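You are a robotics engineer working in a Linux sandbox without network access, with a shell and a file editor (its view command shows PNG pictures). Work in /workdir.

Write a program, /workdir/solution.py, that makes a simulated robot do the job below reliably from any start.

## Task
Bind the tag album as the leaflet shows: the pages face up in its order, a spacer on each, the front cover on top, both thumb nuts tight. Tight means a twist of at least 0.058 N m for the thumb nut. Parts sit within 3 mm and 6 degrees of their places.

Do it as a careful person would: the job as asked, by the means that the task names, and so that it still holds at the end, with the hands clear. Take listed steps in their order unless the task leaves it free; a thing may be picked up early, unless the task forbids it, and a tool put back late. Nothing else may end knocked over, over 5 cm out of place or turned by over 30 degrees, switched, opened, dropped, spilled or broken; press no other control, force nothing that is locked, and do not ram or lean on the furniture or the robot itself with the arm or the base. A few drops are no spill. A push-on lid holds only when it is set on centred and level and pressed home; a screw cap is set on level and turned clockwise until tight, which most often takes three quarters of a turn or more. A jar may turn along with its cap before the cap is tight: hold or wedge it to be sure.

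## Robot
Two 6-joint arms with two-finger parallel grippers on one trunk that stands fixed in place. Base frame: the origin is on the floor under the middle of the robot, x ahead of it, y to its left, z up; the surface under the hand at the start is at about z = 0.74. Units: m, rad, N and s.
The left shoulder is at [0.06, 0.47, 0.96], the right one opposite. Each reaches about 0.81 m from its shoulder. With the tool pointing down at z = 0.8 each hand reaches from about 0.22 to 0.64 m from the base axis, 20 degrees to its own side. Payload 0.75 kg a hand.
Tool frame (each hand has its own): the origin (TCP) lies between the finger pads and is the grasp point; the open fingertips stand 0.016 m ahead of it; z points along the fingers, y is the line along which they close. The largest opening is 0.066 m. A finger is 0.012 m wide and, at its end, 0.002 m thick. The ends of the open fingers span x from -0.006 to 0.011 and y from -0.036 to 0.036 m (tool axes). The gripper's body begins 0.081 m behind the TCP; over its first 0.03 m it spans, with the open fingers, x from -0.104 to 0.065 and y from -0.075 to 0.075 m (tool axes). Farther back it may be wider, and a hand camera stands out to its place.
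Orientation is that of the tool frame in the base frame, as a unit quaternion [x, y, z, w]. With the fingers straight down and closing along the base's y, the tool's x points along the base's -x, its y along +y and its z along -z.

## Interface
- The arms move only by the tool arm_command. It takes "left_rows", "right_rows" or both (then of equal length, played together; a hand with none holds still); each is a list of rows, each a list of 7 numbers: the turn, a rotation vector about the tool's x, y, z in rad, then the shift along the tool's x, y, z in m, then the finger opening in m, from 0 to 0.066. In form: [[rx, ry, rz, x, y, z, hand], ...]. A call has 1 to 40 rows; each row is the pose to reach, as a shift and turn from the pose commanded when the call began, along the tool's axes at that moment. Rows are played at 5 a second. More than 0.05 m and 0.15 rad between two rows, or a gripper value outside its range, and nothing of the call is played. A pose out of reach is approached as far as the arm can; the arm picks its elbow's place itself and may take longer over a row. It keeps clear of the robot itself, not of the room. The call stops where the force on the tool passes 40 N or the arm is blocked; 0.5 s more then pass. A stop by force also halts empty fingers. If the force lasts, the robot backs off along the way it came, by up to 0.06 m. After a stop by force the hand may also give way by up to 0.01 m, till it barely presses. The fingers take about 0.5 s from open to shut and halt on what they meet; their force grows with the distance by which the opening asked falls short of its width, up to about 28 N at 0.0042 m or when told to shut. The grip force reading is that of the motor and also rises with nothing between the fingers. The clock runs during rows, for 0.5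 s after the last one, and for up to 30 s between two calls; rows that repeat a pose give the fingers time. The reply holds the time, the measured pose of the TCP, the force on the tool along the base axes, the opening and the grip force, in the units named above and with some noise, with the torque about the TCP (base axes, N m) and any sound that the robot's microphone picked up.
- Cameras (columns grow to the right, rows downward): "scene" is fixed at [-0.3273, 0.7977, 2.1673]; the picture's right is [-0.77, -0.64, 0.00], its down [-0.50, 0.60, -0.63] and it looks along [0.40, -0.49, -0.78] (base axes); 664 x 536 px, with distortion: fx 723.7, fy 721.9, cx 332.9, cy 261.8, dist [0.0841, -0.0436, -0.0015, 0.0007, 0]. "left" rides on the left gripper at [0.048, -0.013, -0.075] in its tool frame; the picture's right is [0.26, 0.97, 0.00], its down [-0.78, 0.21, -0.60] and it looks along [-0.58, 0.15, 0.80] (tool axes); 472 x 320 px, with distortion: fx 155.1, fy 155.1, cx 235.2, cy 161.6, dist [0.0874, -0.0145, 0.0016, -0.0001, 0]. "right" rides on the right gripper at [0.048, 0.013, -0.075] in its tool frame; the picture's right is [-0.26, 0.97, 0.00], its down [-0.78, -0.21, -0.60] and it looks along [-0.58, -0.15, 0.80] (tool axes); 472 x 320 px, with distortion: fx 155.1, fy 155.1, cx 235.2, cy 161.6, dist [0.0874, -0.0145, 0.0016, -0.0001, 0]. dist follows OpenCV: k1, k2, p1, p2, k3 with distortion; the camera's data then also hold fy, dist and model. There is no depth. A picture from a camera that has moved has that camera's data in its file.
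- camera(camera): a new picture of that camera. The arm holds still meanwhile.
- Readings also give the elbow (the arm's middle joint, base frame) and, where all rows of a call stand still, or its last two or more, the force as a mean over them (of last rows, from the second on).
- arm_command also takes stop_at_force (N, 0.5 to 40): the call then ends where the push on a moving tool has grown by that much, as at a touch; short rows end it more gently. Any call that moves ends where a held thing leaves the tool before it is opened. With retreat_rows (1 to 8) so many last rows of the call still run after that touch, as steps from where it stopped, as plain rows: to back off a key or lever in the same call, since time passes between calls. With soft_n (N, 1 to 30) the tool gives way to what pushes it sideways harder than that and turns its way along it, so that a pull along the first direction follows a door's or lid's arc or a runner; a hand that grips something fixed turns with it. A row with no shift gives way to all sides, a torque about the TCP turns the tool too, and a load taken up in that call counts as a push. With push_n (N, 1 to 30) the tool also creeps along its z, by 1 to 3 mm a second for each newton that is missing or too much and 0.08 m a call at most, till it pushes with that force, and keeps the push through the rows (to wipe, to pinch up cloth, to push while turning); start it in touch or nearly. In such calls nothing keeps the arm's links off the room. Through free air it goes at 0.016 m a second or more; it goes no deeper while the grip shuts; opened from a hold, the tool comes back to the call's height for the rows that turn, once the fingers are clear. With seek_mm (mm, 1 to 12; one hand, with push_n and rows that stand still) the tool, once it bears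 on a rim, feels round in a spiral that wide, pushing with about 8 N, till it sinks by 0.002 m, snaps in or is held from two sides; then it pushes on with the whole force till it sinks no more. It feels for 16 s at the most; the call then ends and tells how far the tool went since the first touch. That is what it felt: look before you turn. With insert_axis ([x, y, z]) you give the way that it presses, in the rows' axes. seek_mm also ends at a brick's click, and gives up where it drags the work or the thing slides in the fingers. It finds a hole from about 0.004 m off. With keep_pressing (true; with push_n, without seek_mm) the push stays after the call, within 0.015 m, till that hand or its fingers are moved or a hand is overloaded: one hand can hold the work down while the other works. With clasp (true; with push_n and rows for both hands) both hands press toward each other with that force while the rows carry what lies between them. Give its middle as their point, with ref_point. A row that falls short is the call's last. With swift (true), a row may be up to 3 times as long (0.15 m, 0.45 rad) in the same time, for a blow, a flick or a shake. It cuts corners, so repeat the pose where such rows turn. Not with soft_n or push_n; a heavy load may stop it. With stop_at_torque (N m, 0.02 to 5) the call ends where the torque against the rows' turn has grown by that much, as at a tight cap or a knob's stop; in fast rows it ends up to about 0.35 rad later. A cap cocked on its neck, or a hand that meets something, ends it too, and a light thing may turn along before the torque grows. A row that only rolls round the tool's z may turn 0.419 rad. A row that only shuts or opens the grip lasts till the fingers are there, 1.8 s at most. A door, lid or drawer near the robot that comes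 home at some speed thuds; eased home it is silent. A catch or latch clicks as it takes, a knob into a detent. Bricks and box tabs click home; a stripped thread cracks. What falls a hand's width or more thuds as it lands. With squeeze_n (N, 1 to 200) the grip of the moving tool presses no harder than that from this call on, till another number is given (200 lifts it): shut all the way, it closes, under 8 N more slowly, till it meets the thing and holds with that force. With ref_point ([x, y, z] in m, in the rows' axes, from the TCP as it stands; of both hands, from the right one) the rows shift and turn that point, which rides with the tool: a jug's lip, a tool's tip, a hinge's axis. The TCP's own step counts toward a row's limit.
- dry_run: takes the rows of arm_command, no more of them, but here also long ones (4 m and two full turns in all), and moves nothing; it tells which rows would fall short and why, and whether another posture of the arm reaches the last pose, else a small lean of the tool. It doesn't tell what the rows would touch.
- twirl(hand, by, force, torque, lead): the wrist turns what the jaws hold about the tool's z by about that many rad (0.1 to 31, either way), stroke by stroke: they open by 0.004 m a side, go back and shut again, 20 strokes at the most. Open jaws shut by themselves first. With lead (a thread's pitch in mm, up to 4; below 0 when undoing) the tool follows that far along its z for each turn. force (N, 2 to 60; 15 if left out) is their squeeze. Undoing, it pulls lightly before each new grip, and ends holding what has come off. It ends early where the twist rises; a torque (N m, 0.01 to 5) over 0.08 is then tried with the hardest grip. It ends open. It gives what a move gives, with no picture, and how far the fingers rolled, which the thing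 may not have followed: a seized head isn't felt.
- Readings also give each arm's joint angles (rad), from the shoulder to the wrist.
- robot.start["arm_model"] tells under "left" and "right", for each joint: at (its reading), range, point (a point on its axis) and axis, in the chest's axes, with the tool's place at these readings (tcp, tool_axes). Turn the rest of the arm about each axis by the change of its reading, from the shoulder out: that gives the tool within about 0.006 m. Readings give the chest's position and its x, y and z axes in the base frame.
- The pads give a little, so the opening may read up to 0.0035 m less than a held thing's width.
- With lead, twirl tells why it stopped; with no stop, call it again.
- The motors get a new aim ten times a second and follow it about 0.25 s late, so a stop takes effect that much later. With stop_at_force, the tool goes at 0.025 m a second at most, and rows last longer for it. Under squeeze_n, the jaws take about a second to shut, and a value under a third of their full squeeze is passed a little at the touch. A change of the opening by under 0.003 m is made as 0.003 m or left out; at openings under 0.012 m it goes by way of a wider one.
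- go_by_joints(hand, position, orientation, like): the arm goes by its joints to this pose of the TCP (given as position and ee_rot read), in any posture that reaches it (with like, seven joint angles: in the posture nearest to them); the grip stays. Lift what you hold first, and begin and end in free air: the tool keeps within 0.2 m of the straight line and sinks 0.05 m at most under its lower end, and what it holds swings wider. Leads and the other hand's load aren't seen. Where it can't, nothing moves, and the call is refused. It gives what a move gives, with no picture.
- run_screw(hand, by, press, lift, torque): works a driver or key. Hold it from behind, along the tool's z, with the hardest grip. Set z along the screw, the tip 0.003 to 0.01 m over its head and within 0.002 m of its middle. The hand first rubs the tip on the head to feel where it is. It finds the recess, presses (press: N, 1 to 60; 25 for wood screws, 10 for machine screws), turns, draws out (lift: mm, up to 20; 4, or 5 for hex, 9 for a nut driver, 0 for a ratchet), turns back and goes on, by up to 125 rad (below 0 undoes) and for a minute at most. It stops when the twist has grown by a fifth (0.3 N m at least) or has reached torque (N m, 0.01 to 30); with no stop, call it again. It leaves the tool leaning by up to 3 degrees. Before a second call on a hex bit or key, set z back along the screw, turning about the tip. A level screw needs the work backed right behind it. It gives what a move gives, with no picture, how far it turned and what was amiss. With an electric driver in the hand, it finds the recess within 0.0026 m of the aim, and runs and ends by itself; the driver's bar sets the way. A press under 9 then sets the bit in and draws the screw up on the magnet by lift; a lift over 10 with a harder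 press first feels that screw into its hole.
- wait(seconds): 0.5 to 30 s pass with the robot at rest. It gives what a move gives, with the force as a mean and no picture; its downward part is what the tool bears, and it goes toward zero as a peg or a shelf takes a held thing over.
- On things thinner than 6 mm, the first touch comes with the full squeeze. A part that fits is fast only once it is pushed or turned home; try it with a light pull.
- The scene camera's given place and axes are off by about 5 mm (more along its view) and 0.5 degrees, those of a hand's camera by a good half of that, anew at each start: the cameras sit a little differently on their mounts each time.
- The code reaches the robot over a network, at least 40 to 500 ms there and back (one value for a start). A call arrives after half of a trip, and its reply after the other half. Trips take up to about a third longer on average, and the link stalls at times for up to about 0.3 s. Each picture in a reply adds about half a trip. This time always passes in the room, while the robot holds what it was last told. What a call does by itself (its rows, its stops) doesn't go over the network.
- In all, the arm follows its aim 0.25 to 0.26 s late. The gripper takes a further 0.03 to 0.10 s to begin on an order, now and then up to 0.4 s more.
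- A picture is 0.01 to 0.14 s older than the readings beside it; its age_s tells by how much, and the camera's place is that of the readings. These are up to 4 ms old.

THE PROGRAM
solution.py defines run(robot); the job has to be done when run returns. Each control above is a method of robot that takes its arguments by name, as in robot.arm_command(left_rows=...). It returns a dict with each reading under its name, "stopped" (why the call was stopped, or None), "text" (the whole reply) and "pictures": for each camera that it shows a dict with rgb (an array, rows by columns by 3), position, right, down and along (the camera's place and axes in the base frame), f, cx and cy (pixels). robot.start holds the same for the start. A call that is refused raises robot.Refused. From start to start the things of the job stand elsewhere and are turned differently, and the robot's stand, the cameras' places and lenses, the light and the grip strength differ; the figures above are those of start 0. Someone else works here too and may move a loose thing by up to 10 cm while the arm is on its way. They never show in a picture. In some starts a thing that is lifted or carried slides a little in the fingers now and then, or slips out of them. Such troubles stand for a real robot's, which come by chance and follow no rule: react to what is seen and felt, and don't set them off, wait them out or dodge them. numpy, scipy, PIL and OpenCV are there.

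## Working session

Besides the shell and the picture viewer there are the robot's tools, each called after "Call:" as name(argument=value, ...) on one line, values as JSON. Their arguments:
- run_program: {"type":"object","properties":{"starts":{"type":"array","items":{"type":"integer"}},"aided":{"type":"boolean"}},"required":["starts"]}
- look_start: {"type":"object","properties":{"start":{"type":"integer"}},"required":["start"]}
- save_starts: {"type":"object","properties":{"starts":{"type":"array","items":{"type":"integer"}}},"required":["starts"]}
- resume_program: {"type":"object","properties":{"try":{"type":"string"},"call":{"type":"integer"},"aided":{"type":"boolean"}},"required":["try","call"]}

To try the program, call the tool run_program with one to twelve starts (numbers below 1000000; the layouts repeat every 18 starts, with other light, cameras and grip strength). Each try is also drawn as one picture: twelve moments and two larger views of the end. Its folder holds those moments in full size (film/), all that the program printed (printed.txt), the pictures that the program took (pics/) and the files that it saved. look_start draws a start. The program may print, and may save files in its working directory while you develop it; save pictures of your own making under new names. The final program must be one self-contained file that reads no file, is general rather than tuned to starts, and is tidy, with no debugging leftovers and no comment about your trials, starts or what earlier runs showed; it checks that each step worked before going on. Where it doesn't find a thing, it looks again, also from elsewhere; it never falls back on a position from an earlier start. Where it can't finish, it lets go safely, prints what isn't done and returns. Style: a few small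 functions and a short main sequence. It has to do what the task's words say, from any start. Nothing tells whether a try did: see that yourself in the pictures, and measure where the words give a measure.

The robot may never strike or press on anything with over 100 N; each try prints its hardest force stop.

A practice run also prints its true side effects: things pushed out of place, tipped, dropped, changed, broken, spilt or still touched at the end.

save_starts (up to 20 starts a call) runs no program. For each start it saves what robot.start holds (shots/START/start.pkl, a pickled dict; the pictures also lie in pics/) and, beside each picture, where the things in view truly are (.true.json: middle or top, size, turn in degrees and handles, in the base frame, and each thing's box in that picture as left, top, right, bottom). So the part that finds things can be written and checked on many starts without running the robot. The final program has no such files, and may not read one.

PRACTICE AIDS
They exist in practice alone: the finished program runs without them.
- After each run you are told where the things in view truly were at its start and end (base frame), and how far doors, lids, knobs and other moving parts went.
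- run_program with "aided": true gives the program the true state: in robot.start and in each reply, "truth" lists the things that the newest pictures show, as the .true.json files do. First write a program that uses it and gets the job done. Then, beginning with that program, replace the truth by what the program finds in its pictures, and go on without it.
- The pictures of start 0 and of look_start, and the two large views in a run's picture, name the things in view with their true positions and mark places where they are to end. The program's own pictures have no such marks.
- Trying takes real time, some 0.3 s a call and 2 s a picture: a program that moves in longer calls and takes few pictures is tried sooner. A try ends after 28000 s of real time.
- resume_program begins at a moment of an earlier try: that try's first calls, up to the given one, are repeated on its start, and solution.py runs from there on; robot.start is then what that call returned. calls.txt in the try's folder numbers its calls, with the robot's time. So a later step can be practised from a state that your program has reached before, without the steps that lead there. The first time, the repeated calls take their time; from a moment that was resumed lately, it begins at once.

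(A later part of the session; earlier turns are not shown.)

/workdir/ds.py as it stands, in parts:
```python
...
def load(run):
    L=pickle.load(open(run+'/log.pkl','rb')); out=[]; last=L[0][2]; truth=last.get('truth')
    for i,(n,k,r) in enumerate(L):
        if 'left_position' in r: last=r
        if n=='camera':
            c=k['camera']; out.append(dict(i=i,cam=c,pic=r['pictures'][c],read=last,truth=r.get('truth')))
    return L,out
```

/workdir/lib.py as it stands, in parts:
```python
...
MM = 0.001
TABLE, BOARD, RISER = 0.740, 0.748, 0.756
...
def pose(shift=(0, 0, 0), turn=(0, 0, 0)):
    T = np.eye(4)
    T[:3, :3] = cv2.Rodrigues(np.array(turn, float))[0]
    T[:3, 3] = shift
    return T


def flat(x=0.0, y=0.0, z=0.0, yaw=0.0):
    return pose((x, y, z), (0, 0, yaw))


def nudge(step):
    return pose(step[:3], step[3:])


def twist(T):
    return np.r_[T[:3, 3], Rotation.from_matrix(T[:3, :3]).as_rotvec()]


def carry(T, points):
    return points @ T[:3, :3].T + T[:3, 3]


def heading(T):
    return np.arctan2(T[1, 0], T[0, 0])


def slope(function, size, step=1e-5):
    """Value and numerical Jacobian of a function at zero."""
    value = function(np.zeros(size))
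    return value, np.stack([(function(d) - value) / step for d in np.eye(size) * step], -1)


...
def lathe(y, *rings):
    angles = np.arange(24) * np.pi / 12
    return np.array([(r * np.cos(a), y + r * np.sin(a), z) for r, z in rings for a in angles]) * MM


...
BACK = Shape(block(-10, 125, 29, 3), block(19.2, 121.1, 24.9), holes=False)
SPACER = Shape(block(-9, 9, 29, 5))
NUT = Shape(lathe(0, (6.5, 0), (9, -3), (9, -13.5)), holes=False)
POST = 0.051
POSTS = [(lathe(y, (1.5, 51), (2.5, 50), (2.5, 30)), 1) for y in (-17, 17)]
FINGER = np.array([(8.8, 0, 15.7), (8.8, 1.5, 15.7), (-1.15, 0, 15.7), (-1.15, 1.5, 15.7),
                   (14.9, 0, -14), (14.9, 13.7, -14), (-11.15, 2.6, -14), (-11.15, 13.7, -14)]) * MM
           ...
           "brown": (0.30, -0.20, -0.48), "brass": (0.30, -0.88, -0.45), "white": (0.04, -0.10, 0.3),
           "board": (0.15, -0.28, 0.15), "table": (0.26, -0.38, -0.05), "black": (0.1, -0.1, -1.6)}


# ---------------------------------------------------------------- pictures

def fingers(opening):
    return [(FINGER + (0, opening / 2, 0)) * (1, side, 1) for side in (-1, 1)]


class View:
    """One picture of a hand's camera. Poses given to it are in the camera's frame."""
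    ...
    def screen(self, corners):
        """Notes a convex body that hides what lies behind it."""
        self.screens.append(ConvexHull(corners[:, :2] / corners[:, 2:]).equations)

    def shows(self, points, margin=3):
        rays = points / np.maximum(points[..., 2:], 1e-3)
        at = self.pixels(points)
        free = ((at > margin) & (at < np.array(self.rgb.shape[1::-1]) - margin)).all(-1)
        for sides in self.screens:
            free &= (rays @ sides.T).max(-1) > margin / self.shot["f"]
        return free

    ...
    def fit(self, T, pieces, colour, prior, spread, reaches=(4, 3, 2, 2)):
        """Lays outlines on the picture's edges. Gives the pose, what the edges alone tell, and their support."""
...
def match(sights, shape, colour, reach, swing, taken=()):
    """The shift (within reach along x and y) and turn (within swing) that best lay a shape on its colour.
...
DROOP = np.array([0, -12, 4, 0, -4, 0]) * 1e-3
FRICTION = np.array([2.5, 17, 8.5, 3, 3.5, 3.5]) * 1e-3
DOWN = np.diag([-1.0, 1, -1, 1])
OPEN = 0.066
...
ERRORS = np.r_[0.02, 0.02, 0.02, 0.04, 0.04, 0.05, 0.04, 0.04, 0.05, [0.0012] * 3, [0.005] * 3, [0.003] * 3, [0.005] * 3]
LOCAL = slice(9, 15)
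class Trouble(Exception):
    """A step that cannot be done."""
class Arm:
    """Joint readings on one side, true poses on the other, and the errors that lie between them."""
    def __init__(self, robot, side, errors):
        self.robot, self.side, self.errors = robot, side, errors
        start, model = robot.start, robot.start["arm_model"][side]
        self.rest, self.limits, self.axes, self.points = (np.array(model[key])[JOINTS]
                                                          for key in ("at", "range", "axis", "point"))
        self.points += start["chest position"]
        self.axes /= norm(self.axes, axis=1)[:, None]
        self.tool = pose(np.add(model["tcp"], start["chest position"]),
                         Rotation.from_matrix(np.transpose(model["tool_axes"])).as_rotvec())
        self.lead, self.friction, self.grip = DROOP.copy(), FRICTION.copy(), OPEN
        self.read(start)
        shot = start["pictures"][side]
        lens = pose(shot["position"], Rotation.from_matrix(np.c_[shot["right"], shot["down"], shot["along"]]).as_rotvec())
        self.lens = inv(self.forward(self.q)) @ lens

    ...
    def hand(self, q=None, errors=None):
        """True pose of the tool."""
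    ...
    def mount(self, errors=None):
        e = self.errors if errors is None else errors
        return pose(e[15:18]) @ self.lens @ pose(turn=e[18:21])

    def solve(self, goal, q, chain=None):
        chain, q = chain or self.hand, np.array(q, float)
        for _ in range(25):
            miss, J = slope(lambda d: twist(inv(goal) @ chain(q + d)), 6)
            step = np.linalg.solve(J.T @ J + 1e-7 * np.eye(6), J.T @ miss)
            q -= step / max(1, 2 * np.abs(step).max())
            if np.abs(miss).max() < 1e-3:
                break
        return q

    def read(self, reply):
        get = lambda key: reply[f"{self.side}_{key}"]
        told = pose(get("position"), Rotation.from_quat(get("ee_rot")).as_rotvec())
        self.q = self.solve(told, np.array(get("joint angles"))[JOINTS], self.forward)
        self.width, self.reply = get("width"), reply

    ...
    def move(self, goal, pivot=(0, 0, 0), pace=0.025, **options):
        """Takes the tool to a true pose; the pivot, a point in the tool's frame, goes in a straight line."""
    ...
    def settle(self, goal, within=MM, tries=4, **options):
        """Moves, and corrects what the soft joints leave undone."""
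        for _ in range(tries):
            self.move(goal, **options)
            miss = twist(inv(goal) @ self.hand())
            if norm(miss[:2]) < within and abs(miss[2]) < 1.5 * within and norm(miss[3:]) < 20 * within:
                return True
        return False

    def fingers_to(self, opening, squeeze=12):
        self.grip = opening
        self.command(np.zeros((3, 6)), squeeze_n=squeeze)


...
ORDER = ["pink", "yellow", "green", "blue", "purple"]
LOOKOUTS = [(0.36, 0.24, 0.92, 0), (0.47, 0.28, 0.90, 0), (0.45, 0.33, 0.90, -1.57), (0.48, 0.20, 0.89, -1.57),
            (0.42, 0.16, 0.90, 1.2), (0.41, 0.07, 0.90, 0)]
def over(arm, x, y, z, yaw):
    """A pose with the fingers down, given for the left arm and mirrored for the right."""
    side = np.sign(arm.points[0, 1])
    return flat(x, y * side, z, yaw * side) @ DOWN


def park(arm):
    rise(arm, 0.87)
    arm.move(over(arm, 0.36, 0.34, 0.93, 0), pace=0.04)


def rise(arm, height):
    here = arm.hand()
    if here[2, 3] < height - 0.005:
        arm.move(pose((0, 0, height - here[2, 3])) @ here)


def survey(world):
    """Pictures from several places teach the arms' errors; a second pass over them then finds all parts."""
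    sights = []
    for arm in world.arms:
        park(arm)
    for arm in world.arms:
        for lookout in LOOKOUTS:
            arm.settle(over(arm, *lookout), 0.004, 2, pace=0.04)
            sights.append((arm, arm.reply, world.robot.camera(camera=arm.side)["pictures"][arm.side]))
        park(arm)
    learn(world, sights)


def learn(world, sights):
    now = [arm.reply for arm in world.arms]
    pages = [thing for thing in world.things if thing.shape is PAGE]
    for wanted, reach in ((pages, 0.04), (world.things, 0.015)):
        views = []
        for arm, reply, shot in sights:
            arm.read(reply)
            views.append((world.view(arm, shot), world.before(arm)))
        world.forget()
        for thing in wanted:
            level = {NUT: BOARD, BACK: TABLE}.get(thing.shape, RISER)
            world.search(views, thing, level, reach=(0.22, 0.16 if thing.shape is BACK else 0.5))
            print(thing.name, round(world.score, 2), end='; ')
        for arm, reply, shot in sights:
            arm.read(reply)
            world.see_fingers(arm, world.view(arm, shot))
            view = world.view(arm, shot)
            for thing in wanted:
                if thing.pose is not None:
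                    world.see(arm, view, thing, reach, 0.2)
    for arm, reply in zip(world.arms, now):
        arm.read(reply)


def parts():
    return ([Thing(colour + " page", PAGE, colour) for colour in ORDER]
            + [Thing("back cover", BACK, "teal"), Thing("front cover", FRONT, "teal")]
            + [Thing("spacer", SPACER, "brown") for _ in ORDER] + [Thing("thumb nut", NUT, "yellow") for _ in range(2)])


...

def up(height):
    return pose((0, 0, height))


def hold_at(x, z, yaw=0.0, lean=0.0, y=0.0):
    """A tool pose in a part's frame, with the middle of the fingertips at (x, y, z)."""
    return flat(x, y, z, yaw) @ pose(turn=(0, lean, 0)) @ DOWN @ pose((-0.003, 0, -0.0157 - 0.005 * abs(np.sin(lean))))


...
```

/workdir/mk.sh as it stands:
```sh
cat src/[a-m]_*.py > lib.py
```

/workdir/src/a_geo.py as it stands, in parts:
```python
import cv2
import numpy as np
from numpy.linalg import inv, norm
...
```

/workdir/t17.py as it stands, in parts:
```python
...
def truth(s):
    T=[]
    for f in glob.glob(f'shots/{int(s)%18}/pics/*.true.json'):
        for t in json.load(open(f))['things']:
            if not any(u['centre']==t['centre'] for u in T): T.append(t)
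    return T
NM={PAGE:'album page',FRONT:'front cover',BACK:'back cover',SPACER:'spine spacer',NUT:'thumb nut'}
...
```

View /workdir/v/a.png

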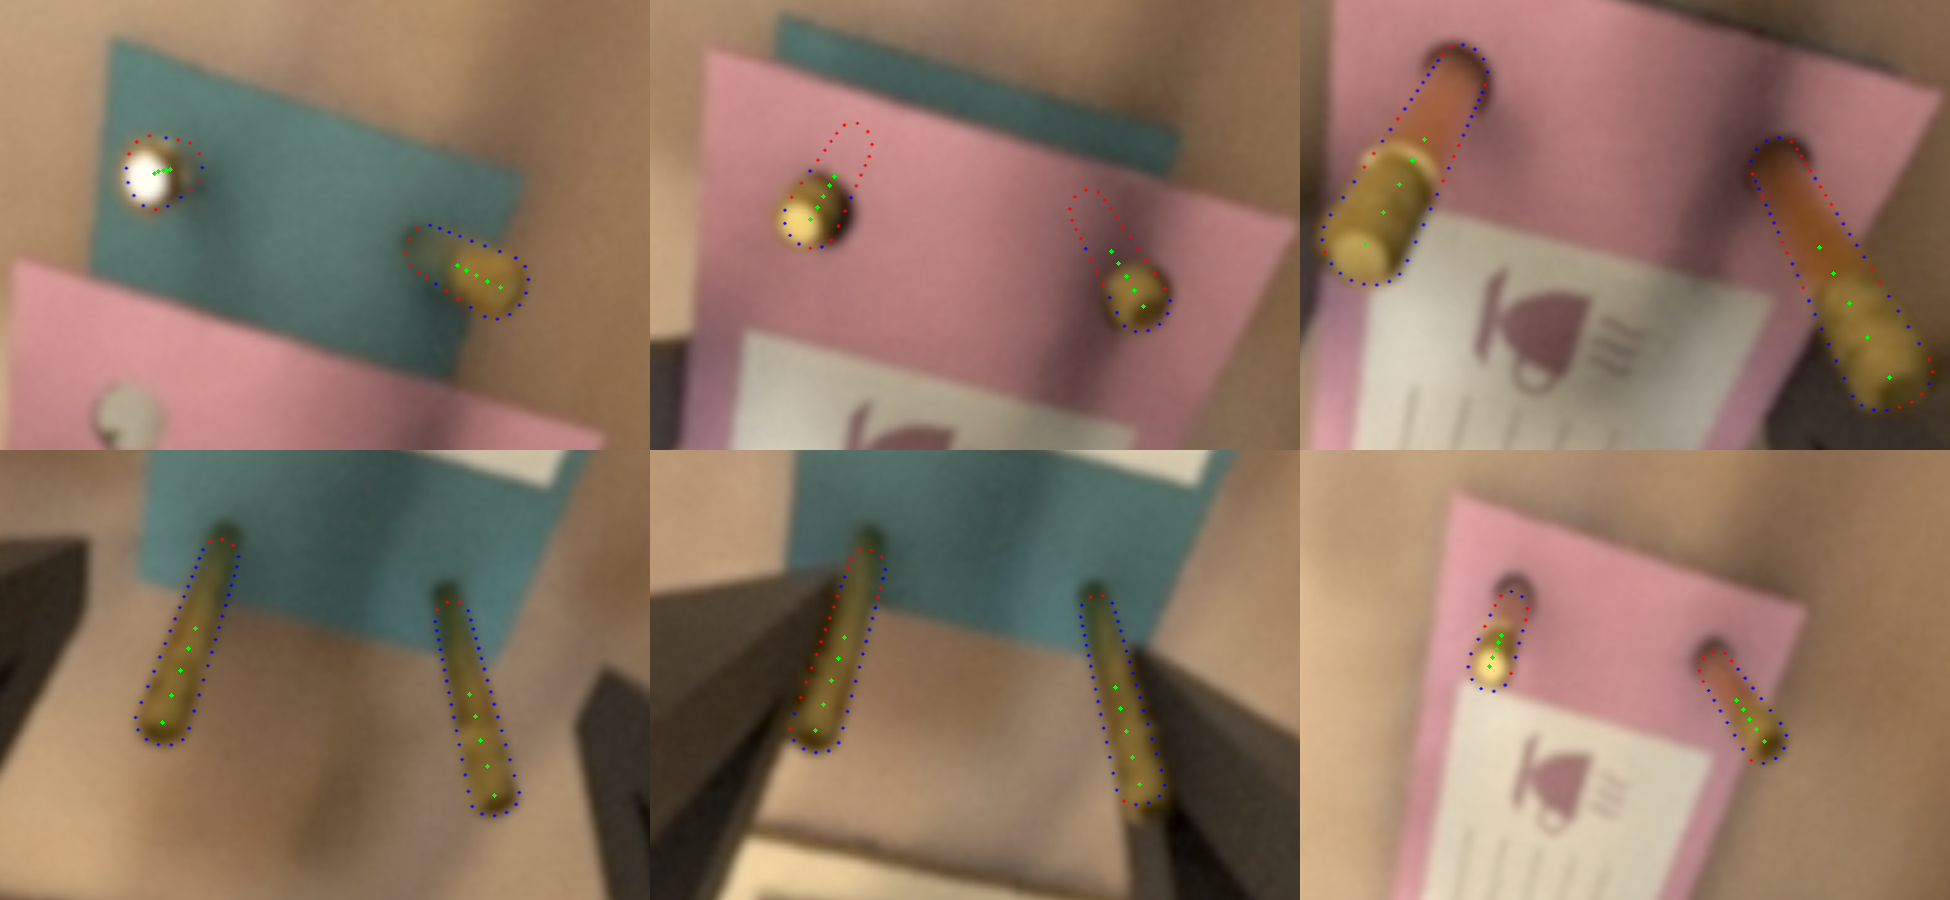

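```bash
cd /workdir; python3 - <<'E'
import re
p='src/b_parts.py'; s=open(p).read()
s=s.replace('''POST = 0.051
POSTS = [(lathe(y, (1.5, 51), (2.5, 50), (2.5, 30)), 1) for y in (-17, 17)]
''','''POST = 0.051
''')
s=s.replace('''"board": (0.15, -0.28, 0.15), "table": (0.26, -0.38, -0.05), "black": (0.1, -0.1, -1.6)}
''','''"board": (0.15, -0.28, 0.15), "table": (0.26, -0.38, -0.05), "black": (0.1, -0.1, -1.6)}


def posts(height):
    """What shows of the posts above a stack of that height, in the back cover's frame."""
    return [(lathe(y, (1.7, POST / MM), (2.5, POST / MM - 0.8), (2.5, max(height / MM, 30))), 1) for y in (-17, 17)]
''')
open(p,'w').write(s)
p='src/a_geo.py'; s=open(p).read()
s=s.replace('''def nudge(step):''','''def up(height):
    return pose((0, 0, height))


def nudge(step):''')
open(p,'w').write(s)
E
cat > src/e_world.py <<'E'


# ---------------------------------------------------------------- what is known of the room

LYING = [0.03, 0.03, 0.0003, 0.002, 0.002, 0.2]
STRAYED = [0.03, 0.03, 0.006, 0.05, 0.05, 0.2]
PLAY = np.diag([0.0006, 0.0006, 0.0006, 0.01, 0.02, 0.025]) ** 2


class Thing:
    """A part. Once on the posts, it lies at a known height over its base, the back cover."""

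    def __init__(self, name, shape, colour):
        self.name, self.shape, self.colour = name, shape, colour
        self.pose, self.slot, self.base, self.height = None, None, self, 0.0

    def where(self):
        return None if self.base.pose is None else self.base.pose @ up(self.height)


class World:
    """A Kalman filter over both arms' errors and the poses of the things."""

    def __init__(self, robot, things):
        self.robot, self.things, size = robot, things, len(ERRORS)
        self.arms = [Arm(robot, side, np.zeros(size)) for side in ("left", "right")]
        self.stack = [thing for thing in things if thing.shape is BACK]
        self.album = self.stack[0]
        for i, arm in enumerate(self.arms):
            arm.slot, arm.seen_from = np.arange(size) + i * size, arm.q
        for i, thing in enumerate(things):
            thing.slot = np.arange(6) + 2 * size + 6 * i
        self.forget()

    def forget(self):
        self.spread = np.diag(np.r_[ERRORS, ERRORS, np.zeros(6 * len(self.things))] ** 2)
        for thing in self.things:
            thing.pose = None

    def place(self, thing, T, doubt=LYING):
        thing.pose = T
        self.spread[thing.slot] = self.spread[:, thing.slot] = 0
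        self.spread[thing.slot, thing.slot] = np.square(doubt)

    def loosen(self, thing, shift, turn):
        self.spread[thing.slot, thing.slot] += np.square([shift, shift, 0, 0, 0, turn])

    def loose(self):
        return [thing for thing in self.things if thing.pose is not None and thing is not self.album]

    def view(self, arm, shot=None):
        view = View(shot or self.robot.camera(camera=arm.side)["pictures"][arm.side])
        keep, local = np.exp(-0.03 - norm(arm.q - arm.seen_from) / 0.8), arm.slot[LOCAL]
        arm.errors[LOCAL] *= keep
        self.spread[local] *= keep
        self.spread[:, local] *= keep
        self.spread[local, local] += (1 - keep ** 2) * ERRORS[LOCAL] ** 2
        arm.seen_from = arm.q
        for finger in fingers(arm.width):
            view.screen(carry(inv(arm.mount()), np.r_[finger[:4], finger[:4] + 2.2 * (finger[4:] - finger[:4])]))
        return view

    def absorb(self, view, slots, predict, start, pieces, colour, needed, play=1e-10 * np.eye(6), **options):
        """Fits outlines near their predicted pose and, given enough support, learns from the fit."""
        def linear(change):
            T = predict(change)
            H = slope(lambda d: twist(inv(T) @ predict(change + d)), len(slots))[1]
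            return T, H, H @ self.spread[np.ix_(slots, slots)] @ H.T + play

        change = np.zeros(len(self.spread))
        prior, H, spread = linear(change[slots])
        found = view.fit(start, pieces, colour, prior, spread, **options)
        self.last = (found, prior, spread)
        if found is None or found[3] < needed:
            return False
        T, known, pull, _ = found
        for _ in range(3):
            guess, H, spread = linear(change[slots])
            link, damp = self.spread[:, slots] @ H.T, inv(np.eye(6) + known @ spread)
            change = link @ damp @ (pull + known @ (twist(inv(guess) @ T) + H @ change[slots]))
        self.spread -= link @ damp @ known @ link.T
        self.spread = (self.spread + self.spread.T) / 2
        for arm in self.arms:
            arm.errors += change[arm.slot]
        for thing in self.things:
            if thing.pose is not None:
                thing.pose = thing.pose @ nudge(change[thing.slot])
        return True

    def see_fingers(self, arm, view):
        view.screens = []
        return self.absorb(view, arm.slot, lambda d: inv(arm.mount(arm.errors + d)), inv(arm.mount()),
                           [(finger, 1) for finger in fingers(arm.width)], "black", 0.4, reaches=(12, 8, 4, 2, 2))

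    def seen(self, arm, thing):
        """The thing's pose before the arm's camera, as a function of changes in the arm's errors and its pose."""
        def predict(d):
            return arm.before(arm.errors + d[:-6]) @ thing.base.pose @ nudge(d[-6:]) @ up(thing.height)
        return np.r_[arm.slot, thing.base.slot], predict

    def see(self, arm, view, thing, reach=0.012, swing=0.12, steady=False):
        """Looks for a thing close to where it is thought to be. Unless steady, it may have been shifted."""
        T, shape = arm.before() @ thing.where(), thing.shape
        share = in_sight(view, T, shape)
        self.last = None; self.score = (share, 0)
        if share < (0.55 if steady else 0.2):
            return False
        shift, score = match([(view, T)], shape, thing.colour, reach, swing)
        self.score = (share, score)
        if score < 0.3 * share:
            return False
        if not steady:
            self.loosen(thing.base, 0.5 * MM + norm(shift[:2, 3]), 0.01 + abs(heading(shift)))
        options = {} if thing.base is thing else {"play": PLAY}
        return self.absorb(view, *self.seen(arm, thing), T @ shift, shape.pieces, thing.colour, 0.55, **options)

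    def see_album(self, arm, view):
        """The top layer tells roughly where the posts are, their own outlines tell it exactly."""
        top = self.stack[-1]
        ok = self.see(arm, view, top); dbg('top', self, view)
        if not ok:
            return False
        self.absorb(view, *self.seen(arm, self.album), arm.before() @ self.album.pose, posts(top.height), "brass", 0.4,
                    reaches=(3, 2, 2)); dbg('posts', self, view)
        return True

    def search(self, sights, thing, levels, middle=(0.45, 0), reach=(0.22, 0.5), doubt=LYING):
        """Looks for a thing in a whole area, in pictures given with the room as it lies before their cameras."""
        shape, best = thing.shape, (0.4, None)
        others = [other for other in self.things if other.base is not thing.base and other.where() is not None
                  and (other.colour == thing.colour or other.base is self.album)]
        for level in levels:
            start = flat(*middle, level + shape.thick) @ pose(-shape.middle)
            taken = [carry(inv(start) @ other.where(), other.shape.body) for other in others]
            shift, score = match([(view, before @ start) for view, before in sights], shape, thing.colour, reach, np.pi, taken)
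            if score > best[0]:
                best = (score, start @ shift @ up(-thing.height))
        self.score = best[0]
        self.place(thing.base, best[1], doubt)
        return best[1] is not None


def in_sight(view, T, shape):
    """The share of a shape that a picture shows from close enough."""
    points = carry(T, shape.middle + (shape.body - shape.middle) * np.linspace(0.2, 1, 5)[:, None, None])
    return view.shows(points).mean() if points[..., 2].min() > 0.01 and points[..., 2].mean() < 0.33 else 0.0
E
python3 - <<'E'
p='/workdir/src/d_arm.py'; s=open(p).read()
s=s.replace('''    def solve(self, goal''','''    def before(self, errors=None):
        """Turns poses in the room into poses before the camera."""
        return inv(self.hand(errors=errors) @ self.mount(errors))

    def held(self):
        """Pose of the held thing in the tool's frame. It is kept as the camera saw it."""
        return self.mount() @ self.load

    def solve(self, goal''')
s=s.replace('''self.lead, self.friction, self.grip = DROOP.copy(), FRICTION.copy(), OPEN''','''self.lead, self.friction, self.grip, self.load = DROOP.copy(), FRICTION.copy(), OPEN, None''')
s=s.replace('''        for _ in range(tries):
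            self.move(goal, **options)
''','''        for _ in range(tries):
            if self.move(goal, **options):
                return False
''')
open(p,'w').write(s)
p='/workdir/src/f_survey.py'; s=open(p).read()
s=s.replace("world.before(arm)","arm.before()")
s=s.replace("world.search(views, thing, level,","world.search(views, thing, [level],")
s=s.replace("            print(thing.name, round(world.score, 2), end='; ')\n","")
s=s.replace("world.see(arm, view, thing, reach, 0.2)","world.see(arm, view, thing, reach, 0.2, steady=True)")
s=s.replace("world.see_fingers(arm, world.view(arm, shot))\n            view = world.view(arm, shot)\n","world.see_fingers(arm, world.view(arm, shot))\n            view = world.view(arm, shot)\n")
s=s.replace('''def parts():''','''def find(world, thing):
    """Searches anew for a thing that is not where it was, from one lookout after another."""
    last = thing.where()
    lookouts = [(arm, over(arm, *lookout)) for arm in world.arms for lookout in LOOKOUTS]
    if last is not None:
        lookouts.sort(key=lambda pair: norm(carry(pair[1], np.array([-0.02, 0, 0.16])) - last[:3, 3]))
    thing.base.pose = None
    lying = thing.base is world.album
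    levels = [TABLE + BACK.thick + thing.height - thing.shape.thick] if lying else [TABLE, BOARD, RISER]
    for arm, lookout in lookouts:
        make_way(world, arm)
        arm.grip = OPEN
        arm.settle(lookout, 0.004, 2, pace=0.04)
        view = world.view(arm)
        see_others(world, arm, view)
        found = world.search([(view, arm.before())], thing, levels, lookout[:2, 3], 0.18, LYING if lying else STRAYED)
        note('find', thing.name, found, world.score)
        if found and world.see(arm, view, thing):
            return
        thing.base.pose = None
    raise Trouble(f"the {thing.name} is nowhere to be seen")


def make_way(world, arm):
    """Parks the other arm and lifts this one clear of everything."""
    for other in world.arms:
        if other is not arm and norm(other.hand()[:3, 3] - over(other, *PARKED)[:3, 3]) > 0.03:
            park(other)
    rise(arm, 0.84)


def see_others(world, arm, view, but=None):
    for thing in world.loose():
        if thing is not but:
            world.see(arm, view, thing, 0.005, 0.06, steady=True)


def parts():''')
s=s.replace("arm.move(over(arm, 0.36, 0.34, 0.93, 0), pace=0.04)","arm.move(over(arm, *PARKED), pace=0.04)")
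s=s.replace("LOOKOUTS = [","PARKED = (0.36, 0.34, 0.93, 0)\nLOOKOUTS = [")
open(p,'w').write(s)
E
cat > src/g_grasp.py <<'E'


# ---------------------------------------------------------------- taking and setting down

def hold_at(x, z, yaw=0.0, lean=0.0, y=0.0, pad=0.003):
    """A tool pose in a part's frame, with the middle of the fingertips at (x, y, z)."""
    return flat(x, y, z, yaw) @ pose(turn=(0, lean, 0)) @ DOWN @ pose((-pad, 0, -0.0157 - 0.005 * abs(np.sin(lean))))


def grasps(world, thing, final):
    """Tool poses in the thing's frame with the widths they close on, best first. Final ones serve to thread it."""
    shape = thing.shape
    for lean in [0] if final and shape is NUT else [0, 0.15, -0.15, 0.3, -0.3, 0.45, -0.45, 0.6, -0.6]:
        if shape is BACK:
            low = max(0.025, world.stack[-1].height + 0.003)
            yield from ((hold_at(0, low, yaw, lean), 0.039) for yaw in (np.pi, 0))
        elif shape is NUT:
            yield from ((hold_at(0, -0.0105, yaw, lean, pad=0), 0.018) for yaw in np.arange(12) * np.pi / 6)
        elif shape is SPACER:
            yield from ((hold_at(0, -0.007, yaw, lean), 0.058) for yaw in (0, np.pi) if abs(lean) < 0.5)
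            yield from ((hold_at(0, -0.007, yaw, lean), 0.018) for yaw in (np.pi / 2, -np.pi / 2) if not final)
        else:
            yield hold_at(0.025, -0.0035 - shape.thick, 0, lean), 0.058
            yield from [] if final else [(hold_at(0.055, -0.0035 - shape.thick, np.pi, lean), 0.058)]


def reaches(arm, tool, heights=(0, 0.06)):
    return all(arm.plan(up(height) @ tool) is not None for height in heights)


def way(world, thing, start, goal, final):
    """A hand and a grasp that take a thing from one pose to another, or None."""
    arms = sorted(world.arms, key=lambda arm: norm(arm.points[1] - start[:3, 3]))
    turns = [np.eye(4)] + [flat(yaw=np.pi)] * (thing.shape is SPACER)
    for grasp, width in grasps(world, thing, final):
        for arm in arms:
            if reaches(arm, start @ grasp):
                for turn in [flat(yaw=-heading(goal @ grasp @ DOWN))] if thing.shape is NUT else turns:
                    facing = (goal @ turn @ grasp)[:3, 0] @ goal[:3, 0] < 0
                    if (facing or not final or thing.shape is not SPACER) and reaches(arm, goal @ turn @ grasp):
                        return arm, grasp, width, turn
    return None


def spots(world, thing, yaws, near):
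    """Free places for a thing on the table between the boards, the nearest first."""
    bodies = world.boards + [carry(other.where(), other.shape.body) for other in world.things
                             if other.base is not thing and other.where() is not None]
    blocked = np.concatenate([rim(body) for body in bodies])
    grid = [(x, y, yaw) for x in np.arange(0.22, 0.56, 0.01) for y in np.arange(-0.2, 0.2, 0.01) for yaw in yaws]
    for x, y, yaw in sorted(grid, key=lambda place: norm(np.subtract(place, near) * (1, 1, 0.05))):
        spot = flat(x, y, TABLE + thing.shape.thick, yaw)
        own = carry(spot, thing.shape.body)
        if own[:, 0].min() > world.edge and norm(rim(own)[:, None] - blocked, axis=-1).min() > 0.04:
            yield spot


def rim(body):
    ring = body[ConvexHull(body[:, :2]).vertices, :2]
    return np.linspace(ring, np.roll(ring, 1, 0), 1 + 64 // len(ring)).reshape(-1, 2)


def look(world, arm, thing):
    view = world.view(arm)
    if thing is world.album:
        return world.see_album(arm, view)
    found = world.see(arm, view, thing); dbg(thing.name, world, view)
    if found:
        see_others(world, arm, view, thing)
    return found


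def in_hand(arm, view, thing):
    """Measures anew how a held thing lies in the fingers, and tells whether it is there."""
    held = arm.held()
    link = slope(lambda d: twist(inv(held) @ nudge(d) @ held), 6)[1]
    doubt = link @ np.diag([0.004, 0.001, 0.003, 0.02, 0.1, 0.02]) ** 2 @ link.T
    best = (0.55, None)
    for pitch in (0, 0.15, -0.15, 0.3, -0.3):
        T = inv(arm.mount()) @ pose((0.003, 0, 0.011), (0, pitch, 0)) @ pose((-0.003, 0, -0.011)) @ held
        shift, _ = match([(view, T)], thing.shape, thing.colour, 0.012, 0.06)
        found = view.fit(T @ shift, thing.shape.pieces, thing.colour, T, doubt)
        if found and found[3] > best[0]:
            best = (found[3], found[0])
        if best[0] > 0.8:
            break
    note('in hand', thing.name, best[0], None if best[1] is None else twist(inv(arm.load) @ best[1]) * 1e3); dbg('held', None, view)
    if best[1] is not None:
        arm.load = best[1]
        view.screen(carry(arm.load, thing.shape.body))
    return best[1] is not None


def take(world, arm, thing, grasp, width):
    """Closes in on a thing in steps, looking at each, and lifts it. Tells whether it is in the hand."""
    make_way(world, arm)
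    arm.grip = min(OPEN, width + 0.02)
    for height, within in ((0.06, 0.004), (0.03, 0.002), (0.013, 0.001), (0, 0.001)):
        for _ in range(4):
            aim = thing.pose @ grasp
            if arm.plan(up(height) @ aim) is None:
                return False
            arm.settle(up(height) @ aim, within, 3, pace=0.025 if height else 0.005)
            if not look(world, arm, thing):
                return False
            if norm(twist(inv(aim) @ thing.pose @ grasp)[:2]) < 2 * within:
                break
    note('take', thing.name, arm.side, twist(inv(thing.pose @ grasp) @ arm.hand()) * 1e3)
    arm.fingers_to(0.0)
    arm.load = arm.before() @ thing.pose
    note('width', arm.width * 1e3)
    if abs(arm.width - width) < 0.005:
        arm.move(up(0.055) @ arm.hand(), pace=0.01)
        if abs(arm.width - width) < 0.005 and in_hand(arm, world.view(arm), thing):
            world.place(thing, None)
            return True
        arm.move(thing.pose @ grasp, pace=0.01)
    let_go(arm, width + 0.02)
    return False


def let_go(arm, opening=OPEN):
    arm.fingers_to(min(opening, OPEN))
    arm.load = None
    arm.move(up(0.06) @ arm.hand(), pace=0.01)


def lost(world, arm, thing):
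    """Notes where a thing left the hand."""
    T = arm.hand() @ arm.held()
    world.place(thing, flat(*T[:2, 3], TABLE + thing.shape.thick, heading(T)), STRAYED)
    let_go(arm)


def set_down(world, arm, thing, spot):
    carried = not arm.move(up(max(0.02, 0.81 - spot[2, 3])) @ spot @ inv(arm.held()))
    if not (carried and in_hand(arm, world.view(arm), thing)):
        return lost(world, arm, thing)
    arm.settle(up(0.012) @ spot @ inv(arm.held()), 0.002, 2)
    arm.settle(spot @ inv(arm.held()), 0.002, 2, pace=0.004)
    let_go(arm, arm.width + 0.02)
    world.place(thing, spot)


def fetch(world, thing, goal, final):
    """Gets a thing into a hand that reaches the goal with it, if need be by way of a free spot on the table."""
    sheet = [layer for layer in world.stack if layer.shape is not SPACER][-1] if thing is world.album else thing
    for _ in range(8):
        if thing.pose is None:
            find(world, sheet)
        plan, spot = way(world, thing, thing.pose, goal, final), None
        if plan is None:
            yaws = [0] if thing.shape is NUT else np.arange(-3, 3.1, 0.5)
            for spot in spots(world, thing, yaws, (0.42, 0.1 * np.sign(thing.pose[1, 3]), 0)):
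                plan = way(world, thing, spot, goal, final) and way(world, thing, thing.pose, spot, False)
                if plan:
                    break
            else:
                raise Trouble(f"the {thing.name} lies out of reach")
        arm, grasp, width, turn = plan
        note('plan', thing.name, arm.side, width, twist(grasp @ DOWN)[3:], spot is not None and twist(spot))
        if not take(world, arm, thing, grasp, width):
            find(world, sheet)
        elif spot is None:
            return arm, turn
        else:
            set_down(world, arm, thing, spot @ turn)
    raise Trouble(f"the {thing.name} cannot be picked up")
E
cat > src/h_bind.py <<'E'


# ---------------------------------------------------------------- binding

def brace(lean=0.6):
    """The left hand's hold on the album's free end, leaning away from the nuts."""
    return hold_at(0.108, -0.001, 0, lean)


def handy(world, T):
    """Whether both hands can work on an album that lies at this pose."""
    tools = [T @ hold_at(x, 0.003, 0) for x in (0, 0.025)] + [T @ hold_at(0, 0.04, 0, y=y) for y in (-0.017, 0.017)]
    return all(reaches(arm, tool) for arm in world.arms for tool in tools) and reaches(world.arms[0], T @ brace())


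def lay_out(world):
    """Brings the album to where both hands can work on it."""
    album = world.album
    for _ in range(4):
        if album.pose is not None and handy(world, album.pose):
            return
        site = next((spot for spot in spots(world, album, np.arange(0.5, 1.7, 0.2), (0.3, -0.02, 1.5))
                     if all(handy(world, pose((0.008, y, 0)) @ spot) for y in (-0.008, 0.008))), None)
        if site is None:
            break
        note('site', twist(site))
        arm, _ = fetch(world, album, site, False)
        set_down(world, arm, album, site)
        if not look(world, arm, album):
            find(world, album)
    raise Trouble("there is no place to work on the album")


def aim_at_posts(world, arm, thing, seat):
    """Holds a thing beside the posts and measures both in one picture. Tells whether both are there."""
    for _ in range(4):
        before = world.album.pose
        aim = before @ pose((0.018, 0, 0.005)) @ seat
        if arm.plan(aim @ inv(arm.held())) is None:
            return False
        if norm(arm.hand()[:2, 3] - (aim @ inv(arm.held()))[:2, 3]) > 0.03:
            arm.move(up(0.015) @ aim @ inv(arm.held()))
        arm.settle(aim @ inv(arm.held()), 0.002, 2, pace=0.01)
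        view = world.view(arm)
        if not (in_hand(arm, view, thing) and world.see_album(arm, view)):
            return False
        note('album moved', twist(inv(before) @ world.album.pose) * 1e3)
        if norm(twist(inv(aim) @ arm.hand() @ arm.held())[:3]) + norm(twist(inv(before) @ world.album.pose)[:3]) < 0.006:
            break
    return True


def thread(world, arm, thing, turn):
    """Puts a held part over the posts and lowers it onto the stack."""
    album, seat = world.album, up(POST + thing.shape.thick) @ turn

    def tool(depth):
        return album.pose @ up(-depth) @ seat @ inv(arm.held())

    def miss():
        return twist(inv(album.pose @ seat) @ arm.hand() @ arm.held())

    for _ in range(5):
        if not aim_at_posts(world, arm, thing, seat):
            return False
        arm.settle(tool(-0.003), 0.0004, 5, pace=0.01); note('hover', miss() * 1e3)
        arm.move(tool(0.006), pace=0.003); note('down', miss() * 1e3)
        if not in_hand(arm, world.view(arm), thing):
            return False
        note('depth', miss() * 1e3)
        if miss()[2] < -0.003:
            gap = POST - world.stack[-1].height - max(0.001, carry(inv(arm.held()), np.array([0.003, 0, 0.0157]))[2] * -1 - thing.shape.thick + 0.002)
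            for depth in np.linspace(0.006, gap, 2 + int(gap / 0.018))[1:]:
                arm.move(tool(depth), pace=0.004)
            note('low', gap * 1e3, miss() * 1e3)
            return True
        arm.move(up(0.012) @ arm.hand(), pace=0.004)
    return False


def add_layer(world, thing):
    album = world.album
    for _ in range(4):
        lay_out(world)
        height = world.stack[-1].height + thing.shape.thick
        arm, turn = fetch(world, thing, album.pose @ up(height), True)
        if not thread(world, arm, thing, turn):
            raise Trouble("not threaded")
        let_go(arm)
        thing.base, thing.height = album, height
        world.stack.append(thing)
        if look(world, arm, album):
            return
        raise Trouble("not seated")
E
cat > src/m_dbg.py <<'E'


TRACE = []
def note(*a):
    f = lambda x: round(float(x), 2) if isinstance(x, (float, np.floating)) else np.round(x, 2 if np.abs(x).max() < 3.2 else 1).tolist() if isinstance(x, np.ndarray) else x
    TRACE.append(' '.join(str(f(x)) for x in a))
def dbg(tag, world, view):
    if world is not None:
        l = world.last
        note('  see', tag, np.array(world.score), l and l[0] and l[0][3], l and l[0] and twist(inv(l[1]) @ l[0][0]) * 1e3)
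    FITS.append((tag, view.shot['rgb'], getattr(view, 'last', None), len(TRACE)))
FITS = []
E
python3 - <<'E'
p='/workdir/src/f_survey.py'; s=open(p).read()
s=s.replace('''    learn(world, sights)

''','''    learn(world, sights)
    world.boards = [carry(thing.pose, thing.shape.body) for thing in world.loose()]
    world.edge = np.concatenate(world.boards)[:, 0].min() - 0.02

''',1)
open(p,'w').write(s)
E
cat > dev.py <<'E'
import pickle, numpy as np, traceback, time
import lib
class Logged:
    """Development proxy: records every call and reply."""
    def __init__(s,robot):
        s._r=robot; s.start=robot.start; s.Refused=robot.Refused; s.log=[('start',{},s._clean(robot.start))]; s.n=0
    def _clean(s,r):
        return {k:(v if k!='pictures' else {a:dict(b) for a,b in v.items()}) for k,v in r.items()}
    def __getattr__(s,n):
        if n.startswith('__'): raise AttributeError(n)
        f=getattr(s._r,n)
        def g(**k):
            r=f(**k); c=s._clean(r); s.n+=1
            if r.get('stopped'): lib.note('STOPPED',len(s.log),r['stopped'])
            s.log.append((n,k,c)); return r
        return g
    def save(s):
        pickle.dump(s.log,open('log.pkl','wb')); pickle.dump(lib.FITS,open('fits.pkl','wb'))
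        open('trace.txt','w').write('\n'.join(lib.TRACE)+'\n')
def snap(W,name):
    d=dict(spread=W.spread,boards=W.boards,edge=W.edge,stack=[W.things.index(t) for t in W.stack],start=W.robot.log[0][2],
      things=[(t.pose,W.things.index(t.base),t.height) for t in W.things],
      arms=[{k:v for k,v in a.__dict__.items() if k not in('robot',)} for a in W.arms])
    pickle.dump(d,open(f'snap_{name}.pkl','wb')); lib.note('SNAP',name,'log',len(W.robot.log)-1,'clock',W.robot.log[-1][2].get('clock'))
def restore(robot,path):
    d=pickle.load(open(path,'rb')); robot.start=d['start']; robot.log[0]=('start',{},d['start'])
    W=lib.World(robot,lib.parts()); W.spread,W.boards,W.edge=d['spread'],d['boards'],d['edge']
    W.stack=[W.things[i] for i in d['stack']]
    for t,(p,b,h) in zip(W.things,d['things']): t.pose,t.base,t.height=p,W.things[b],h
    for a,x in zip(W.arms,d['arms']): a.__dict__.update(x)
    return W
def tr(robot,names=('back cover',)):
    T=robot.log[-1][2].get('truth') or []
    lib.note('   TRUTH',[(t['name'][-6:],t['centre'],t['yaw'],t['tilt']) for t in T if abs(t['centre'][1])<0.13 and 'board' not in t['name']])
E
cat > solution.py <<'E'
import sys
sys.path.insert(0,'/workdir')
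from dev import *
from lib import *
def run(robot):
    robot=Logged(robot)
    try:
        W=World(robot,parts()); survey(W); snap(W,'survey')
        lay_out(W); snap(W,'laid'); tr(robot)
        T=W.things
        for i,t in enumerate([T[0],T[7],T[1],T[8],T[2],T[9],T[3],T[10],T[4],T[11],T[6]]):
            add_layer(W,t); snap(W,i); tr(robot)
    except Exception: print(traceback.format_exc()[-600:])
    finally: robot.save()
E
sh mk.sh; cat > t23.py <<'E'
from t17 import *
import pickle
for s in range(18):
    st=pickle.load(open(f'shots/{s}/start.pkl','rb'))
    class R: start=st
    W=World(R,parts()); t0=time.time()
    TT=truth(s)
    used=[]
    for th in W.things:
        t=[t for t in TT if t['name']==NM[th.shape] and t not in used][0]; used.append(t)
        c=t['centre']; th.pose=flat(c[0],c[1],{BACK:TABLE,NUT:BOARD}.get(th.shape,RISER)+th.shape.thick,np.radians(t['yaw']))@pose((-0.0575*(th.shape.label is not None),0,0))
    W.boards=[carry(t.pose,t.shape.body) for t in W.loose()]; W.edge=np.concatenate(W.boards)[:,0].min()-0.02
    site = next((spot for spot in spots(W, W.album, np.arange(0.5, 1.7, 0.2), (0.3, -0.02, 1.5))
                     if all(handy(W, pose((0.008, y, 0)) @ spot) for y in (-0.008, 0.008))), None)
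    if site is None: print(s,'NO SITE',W.edge); continue
    out=[]
    for th in W.things:
        p=way(W,th,th.pose,site@up(0.02*(th is not W.album)),th is not W.album)
        if p is None: out.append(th.name+' STAGE')
        elif abs(p[1][2,2])<0.999: out.append(th.name+' lean %.2f'%np.arccos(-p[1][2,2]))
    print(s,handy(W,W.album.pose),round(W.edge,3),np.round(site[:2,3],2)*100,round(heading(site),1),out,round(time.time()-t0,1))
E
python3 t23.py
```

```text
0 False 0.31 [34. -2.] 1.5 ['back cover STAGE', 'thumb nut STAGE'] 0.6
1 False 0.255 [30. -2.] 1.5 ['thumb nut STAGE'] 0.5
2 False 0.27 [30. -2.] 1.5 [] 0.5
3 False 0.26 [30. -2.] 1.5 [] 0.5
4 False 0.239 [30. -2.] 1.5 [] 0.5
5 False 0.326 [36. -1.] 1.5 ['spacer STAGE', 'thumb nut STAGE'] 0.6
6 NO SITE 0.3238473451825291
7 False 0.273 [31. -2.] 1.5 ['thumb nut STAGE'] 0.5
8 NO SITE 0.32599999999999996
9 False 0.244 [29. -4.] 0.7 ['back cover lean 0.15'] 1.6
10 False 0.326 [36. -1.] 1.5 ['back cover STAGE', 'spacer lean 0.15', 'thumb nut STAGE', 'thumb nut STAGE'] 0.7
11 False 0.231 [30. -2.] 1.5 [] 0.5
12 False 0.281 [32. -2.] 1.5 ['thumb nut STAGE'] 0.5
13 False 0.274 [31. -2.] 1.5 ['back cover STAGE'] 0.6
14 False 0.277 [31. -2.] 1.5 ['thumb nut STAGE'] 0.6
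15 False 0.326 [36. -1.] 1.5 ['spacer lean 0.45', 'thumb nut STAGE'] 0.7
16 False 0.322 [36. -1.] 1.5 ['back cover lean 0.30', 'thumb nut STAGE', 'thumb nut STAGE'] 0.7
17 False 0.254 [30. -2.] 1.5 [] 0.5
```

```bash
cd /workdir; python3 - <<'E'
p='/workdir/src/h_bind.py'; s=open(p).read()
a=s.index('def brace'); b=s.index('def aim_at_posts')
s=s[:a]+'''BRACE = hold_at(0.108, -0.001, 0, 0.6)


def roles(world, T):
    """The hand on the side of the album's free end, and the other one."""
    return world.arms if heading(T) > 0 else world.arms[::-1]


def handy(world, T):
    """Whether both hands can work on an album that lies at this pose."""
    tools = [T @ hold_at(x, 0.003, 0) for x in (0, 0.025)] + [T @ hold_at(0, 0.04, 0, y=y) for y in (-0.017, 0.017)]
    return all(reaches(arm, tool) for arm in world.arms for tool in tools) and reaches(roles(world, T)[0], T @ BRACE)


def work_site(world):
    """The handy place that the album is most easily brought to."""
    album, sites = world.album, []
    for side in (1, -1):
        free = spots(world, album, side * np.arange(0.7, 1.8, 0.2), (0.3, -0.02 * side, 1.5 * side))
        sites += islice((spot for spot in free if all(handy(world, pose((0.008, y, 0)) @ spot) for y in (-0.008, 0.008))), 1)
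    if not sites:
        raise Trouble("there is no room to work on the album")
    return min(sites, key=lambda site: (way(world, album, album.pose, site, False) is None) - abs(np.sin(heading(site))))


def lay_out(world):
    """Brings the album to where both hands can work on it."""
    album = world.album
    for _ in range(5):
        if album.pose is None:
            find(world, album)
        if handy(world, album.pose):
            return
        site = work_site(world)
        note('site', twist(site))
        arm, _ = fetch(world, album, site, False)
        set_down(world, arm, album, site)
        if not look(world, arm, album):
            find(world, album)
    raise Trouble("the album cannot be brought within reach")


'''+s[b:]
open(p,'w').write(s)
p='/workdir/src/a_geo.py'; s=open(p).read()
s=s.replace("import cv2\n","from itertools import islice\n\nimport cv2\n")
open(p,'w').write(s)
p='/workdir/src/f_survey.py'; s=open(p).read()
s=s.replace('''    last = thing.where()
''','''    if thing is world.album:
        thing = [layer for layer in world.stack if layer.shape is not SPACER][-1]
    last = thing.where()
''')
open(p,'w').write(s)
p='/workdir/src/g_grasp.py'; s=open(p).read()
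s=s.replace('''    sheet = [layer for layer in world.stack if layer.shape is not SPACER][-1] if thing is world.album else thing
''','').replace("find(world, sheet)","find(world, thing)")
open(p,'w').write(s)
p='/workdir/t23.py'; s=open(p).read()
a=s.index("    site = next"); b=s.index("    out=[]")
s=s[:a]+"    site=work_site(W)\n"+s[b:]
open(p,'w').write(s)
E
sh mk.sh; python3 t23.py
```

```text
0 False 0.31 [34.  2.] -1.5 ['back cover lean 0.30', 'thumb nut STAGE'] 1.0
1 False 0.255 [30. -2.] 1.5 ['thumb nut STAGE'] 0.9
2 False 0.27 [30. -2.] 1.5 [] 0.8
3 False 0.26 [30. -2.] 1.5 [] 0.8
4 False 0.239 [30. -2.] 1.5 [] 0.8
5 False 0.326 [36. -1.] 1.5 ['spacer STAGE', 'thumb nut STAGE'] 1.4
6 False 0.324 [36.  1.] -1.5 ['back cover lean 0.30', 'spacer STAGE'] 28.4
7 False 0.273 [31. -2.] 1.5 ['thumb nut STAGE'] 0.9
8 False 0.326 [36.  1.] -1.5 ['back cover lean 0.15', 'spacer lean 0.30', 'thumb nut STAGE'] 25.1
9 False 0.244 [30.  2.] -1.5 ['back cover lean 0.15'] 1.9
10 False 0.326 [36. -1.] 1.5 ['back cover STAGE', 'spacer lean 0.15', 'thumb nut STAGE', 'thumb nut STAGE'] 48.8
11 False 0.231 [30. -2.] 1.5 [] 0.8
12 False 0.281 [32. -2.] 1.5 ['thumb nut STAGE'] 1.0
13 False 0.274 [31.  2.] -1.5 ['back cover lean 0.60'] 0.8
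14 False 0.277 [31. -2.] 1.5 ['thumb nut STAGE'] 0.8
15 False 0.326 [36. -1.] 1.5 ['spacer lean 0.45', 'thumb nut STAGE'] 1.1
16 False 0.322 [36. -1.] 1.5 ['back cover lean 0.30', 'thumb nut STAGE', 'thumb nut STAGE'] 39.2
17 False 0.254 [30. -2.] 1.5 [] 0.6
```

```bash
cd /workdir; sed -i 's/sites += islice((spot for spot in free if/sites += islice((spot for spot in islice(free, 100) if/' src/h_bind.py; sh mk.sh; python3 t23.py | cut -c1-40,100- | head -12
```

```text
0 False 0.31 [34.  2.] -1.5 ['back cover
1 False 0.255 [30. -2.] 1.5 ['thumb nut 
2 False 0.27 [30. -2.] 1.5 [] 0.7
3 False 0.26 [30. -2.] 1.5 [] 0.7
4 False 0.239 [30. -2.] 1.5 [] 0.7
5 False 0.326 [36. -1.] 1.5 ['spacer STA
6 False 0.324 [36.  1.] -1.5 ['back cove
7 False 0.273 [31. -2.] 1.5 ['thumb nut 
8 False 0.326 [36.  1.] -1.5 ['back cove
9 False 0.244 [30.  2.] -1.5 ['back cove
10 False 0.326 [36. -1.] 1.5 ['back cove STAGE'] 5.6
11 False 0.231 [30. -2.] 1.5 [] 0.7
```

Call:
run_program(starts=[3,6], aided=true)

```text
start 3: the program ran to its end; ended at 241 s after 138 calls; force stops 0; side effects: none; picture: runs/009_start3/film.png
truly, at the start (base frame, m): back cover middle [0.43, 0.043, 0.767], turned -86.0 degrees; album page middle [0.511, 0.348, 0.76], turned -87.0 degrees; spine spacer middle [0.319, 0.207, 0.758], turned -87.0 degrees; album page middle [0.325, -0.28, 0.76], turned -90.0 degrees; spine spacer middle [0.419, 0.212, 0.758], turned -87.0 degrees; album page middle [0.312, 0.337, 0.76], turned -87.0 degrees; spine spacer middle [0.519, 0.218, 0.758], turned -87.0 degrees; album page middle [0.425, -0.28, 0.76], turned -90.0 degrees; spine spacer middle [0.325, -0.15, 0.758], turned -90.0 degrees; album page middle [0.412, 0.342, 0.76], turned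 -87.0 degrees; spine spacer middle [0.425, -0.15, 0.758], turned -90.0 degrees; front cover middle [0.525, -0.28, 0.757], turned -90.0 degrees; thumb nut middle [0.5, -0.155, 0.755], turned 90.0 degrees; thumb nut middle [0.551, -0.17, 0.755], turned -83.0 degrees; page board middle [0.414, 0.307, 0.748], turned -87.0 degrees; cover board middle [0.425, -0.245, 0.748], turned -90.0 degrees
truly, at the end (base frame, m): back cover middle [0.301, 0.033, 0.767], turned 86.0 degrees; album page middle [0.302, 0.033, 0.747], turned 85.0 degrees; spine spacer middle [0.296, -0.028, 0.778], turned -94.0 degrees; album page middle [0.325, -0.28, 0.76], turned -90.0 degrees; spine spacer middle [0.419, 0.212, 0.758], turned -87.0 degrees; album page middle [0.312, 0.337, 0.76], turned -87.0 degrees; spine spacer middle [0.519, 0.218, 0.758], turned -87.0 degrees; album page middle [0.425, -0.28, 0.76], turned -90.0 degrees; spine spacer middle [0.325, -0.15, 0.758], turned -90.0 degrees; album page middle [0.412, 0.342, 0.76], turned -87.0 degrees; spine spacer middle [0.425, -0.15, 0.758], turned -90.0 degrees; front cover middle [0.525, -0.28, 0.757], turned -90.0 degrees; thumb nut middle [0.5, -0.155, 0.755], turned 90.0 degrees; thumb nut middle [0.551, -0.17, 0.755], turned -83.0 degrees; cover board middle [0.425, -0.245, 0.748], turned -90.0 degrees; page board middle [0.414, 0.307, 0.748], turned -87.0 degrees
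Traceback (most recent call last):
  File "solution.py", line 12, in run
    add_layer(W,t); snap(W,i); tr(robot)
    ~~~~~~~~~^^^^^
  File "/workdir/lib.py", line 914, in add_layer
    raise Trouble("not seated")
lib.Trouble: not seated

start 6: the program ran to its end; ended at 57 s after 31 calls; force stops 0; side effects: none; picture: runs/009_start6/film.png
truly, at the start (base frame, m): back cover middle [0.512, -0.055, 0.767], turned -58.0 degrees; album page middle [0.6, 0.259, 0.76], turned -86.0 degrees; spine spacer middle [0.409, 0.116, 0.758], turned -86.0 degrees; album page middle [0.375, -0.377, 0.76], turned -89.0 degrees; spine spacer middle [0.509, 0.123, 0.758], turned -86.0 degrees; album page middle [0.4, 0.245, 0.76], turned -86.0 degrees; spine spacer middle [0.608, 0.129, 0.758], turned -86.0 degrees; album page middle [0.475, -0.376, 0.76], turned -89.0 degrees; spine spacer middle [0.373, -0.247, 0.758], turned -89.0 degrees; album page middle [0.5, 0.252, 0.76], turned -86.0 degrees; spine spacer middle [0.473, -0.246, 0.758], turned -89.0 degrees; front cover middle [0.575, -0.375, 0.757], turned -89.0 degrees; thumb nut middle [0.548, -0.251, 0.755], turned 91.0 degrees; thumb nut middle [0.607, -0.27, 0.755], turned -147.0 degrees; cover board middle [0.474, -0.341, 0.748], turned -89.0 degrees; page board middle [0.502, 0.217, 0.748], turned -86.0 degrees
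truly, at the end (base frame, m): back cover middle [0.512, -0.055, 0.767], turned -58.0 degrees; album page middle [0.6, 0.259, 0.76], turned -86.0 degrees; spine spacer middle [0.409, 0.116, 0.758], turned -86.0 degrees; album page middle [0.375, -0.377, 0.76], turned -89.0 degrees; spine spacer middle [0.509, 0.123, 0.758], turned -86.0 degrees; album page middle [0.4, 0.245, 0.76], turned -86.0 degrees; spine spacer middle [0.608, 0.129, 0.758], turned -86.0 degrees; album page middle [0.475, -0.376, 0.76], turned -89.0 degrees; spine spacer middle [0.373, -0.247, 0.758], turned -89.0 degrees; album page middle [0.5, 0.252, 0.76], turned -86.0 degrees; front cover middle [0.575, -0.375, 0.757], turned -89.0 degrees; thumb nut middle [0.548, -0.251, 0.755], turned 91.0 degrees; thumb nut middle [0.607, -0.27, 0.755], turned -147.0 degrees; cover board middle [0.474, -0.341, 0.748], turned -89.0 degrees; page board middle [0.502, 0.217, 0.748], turned -86.0 degrees; tea towel middle [0.676, 0.467, 0.761], its own corners [[0.557, 0.538, 0.747], [0.557, 0.382, 0.759], [0.793, 0.396, 0.747], [0.793, 0.537, 0.747]], 32% lying open
Traceback (most recent call last):
  File "solution.py", line 9, in run
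    lay_out(W); snap(W,'laid'); tr(robot)
    ~~~~~~~^^^
  File "/workdir/lib.py", line 845, in lay_out
    site = work_site(world)
  File "/workdir/lib.py", line 833, in work_site
    raise Trouble("there is no room to work on the album")
lib.Trouble: there is no room to work on the album
```

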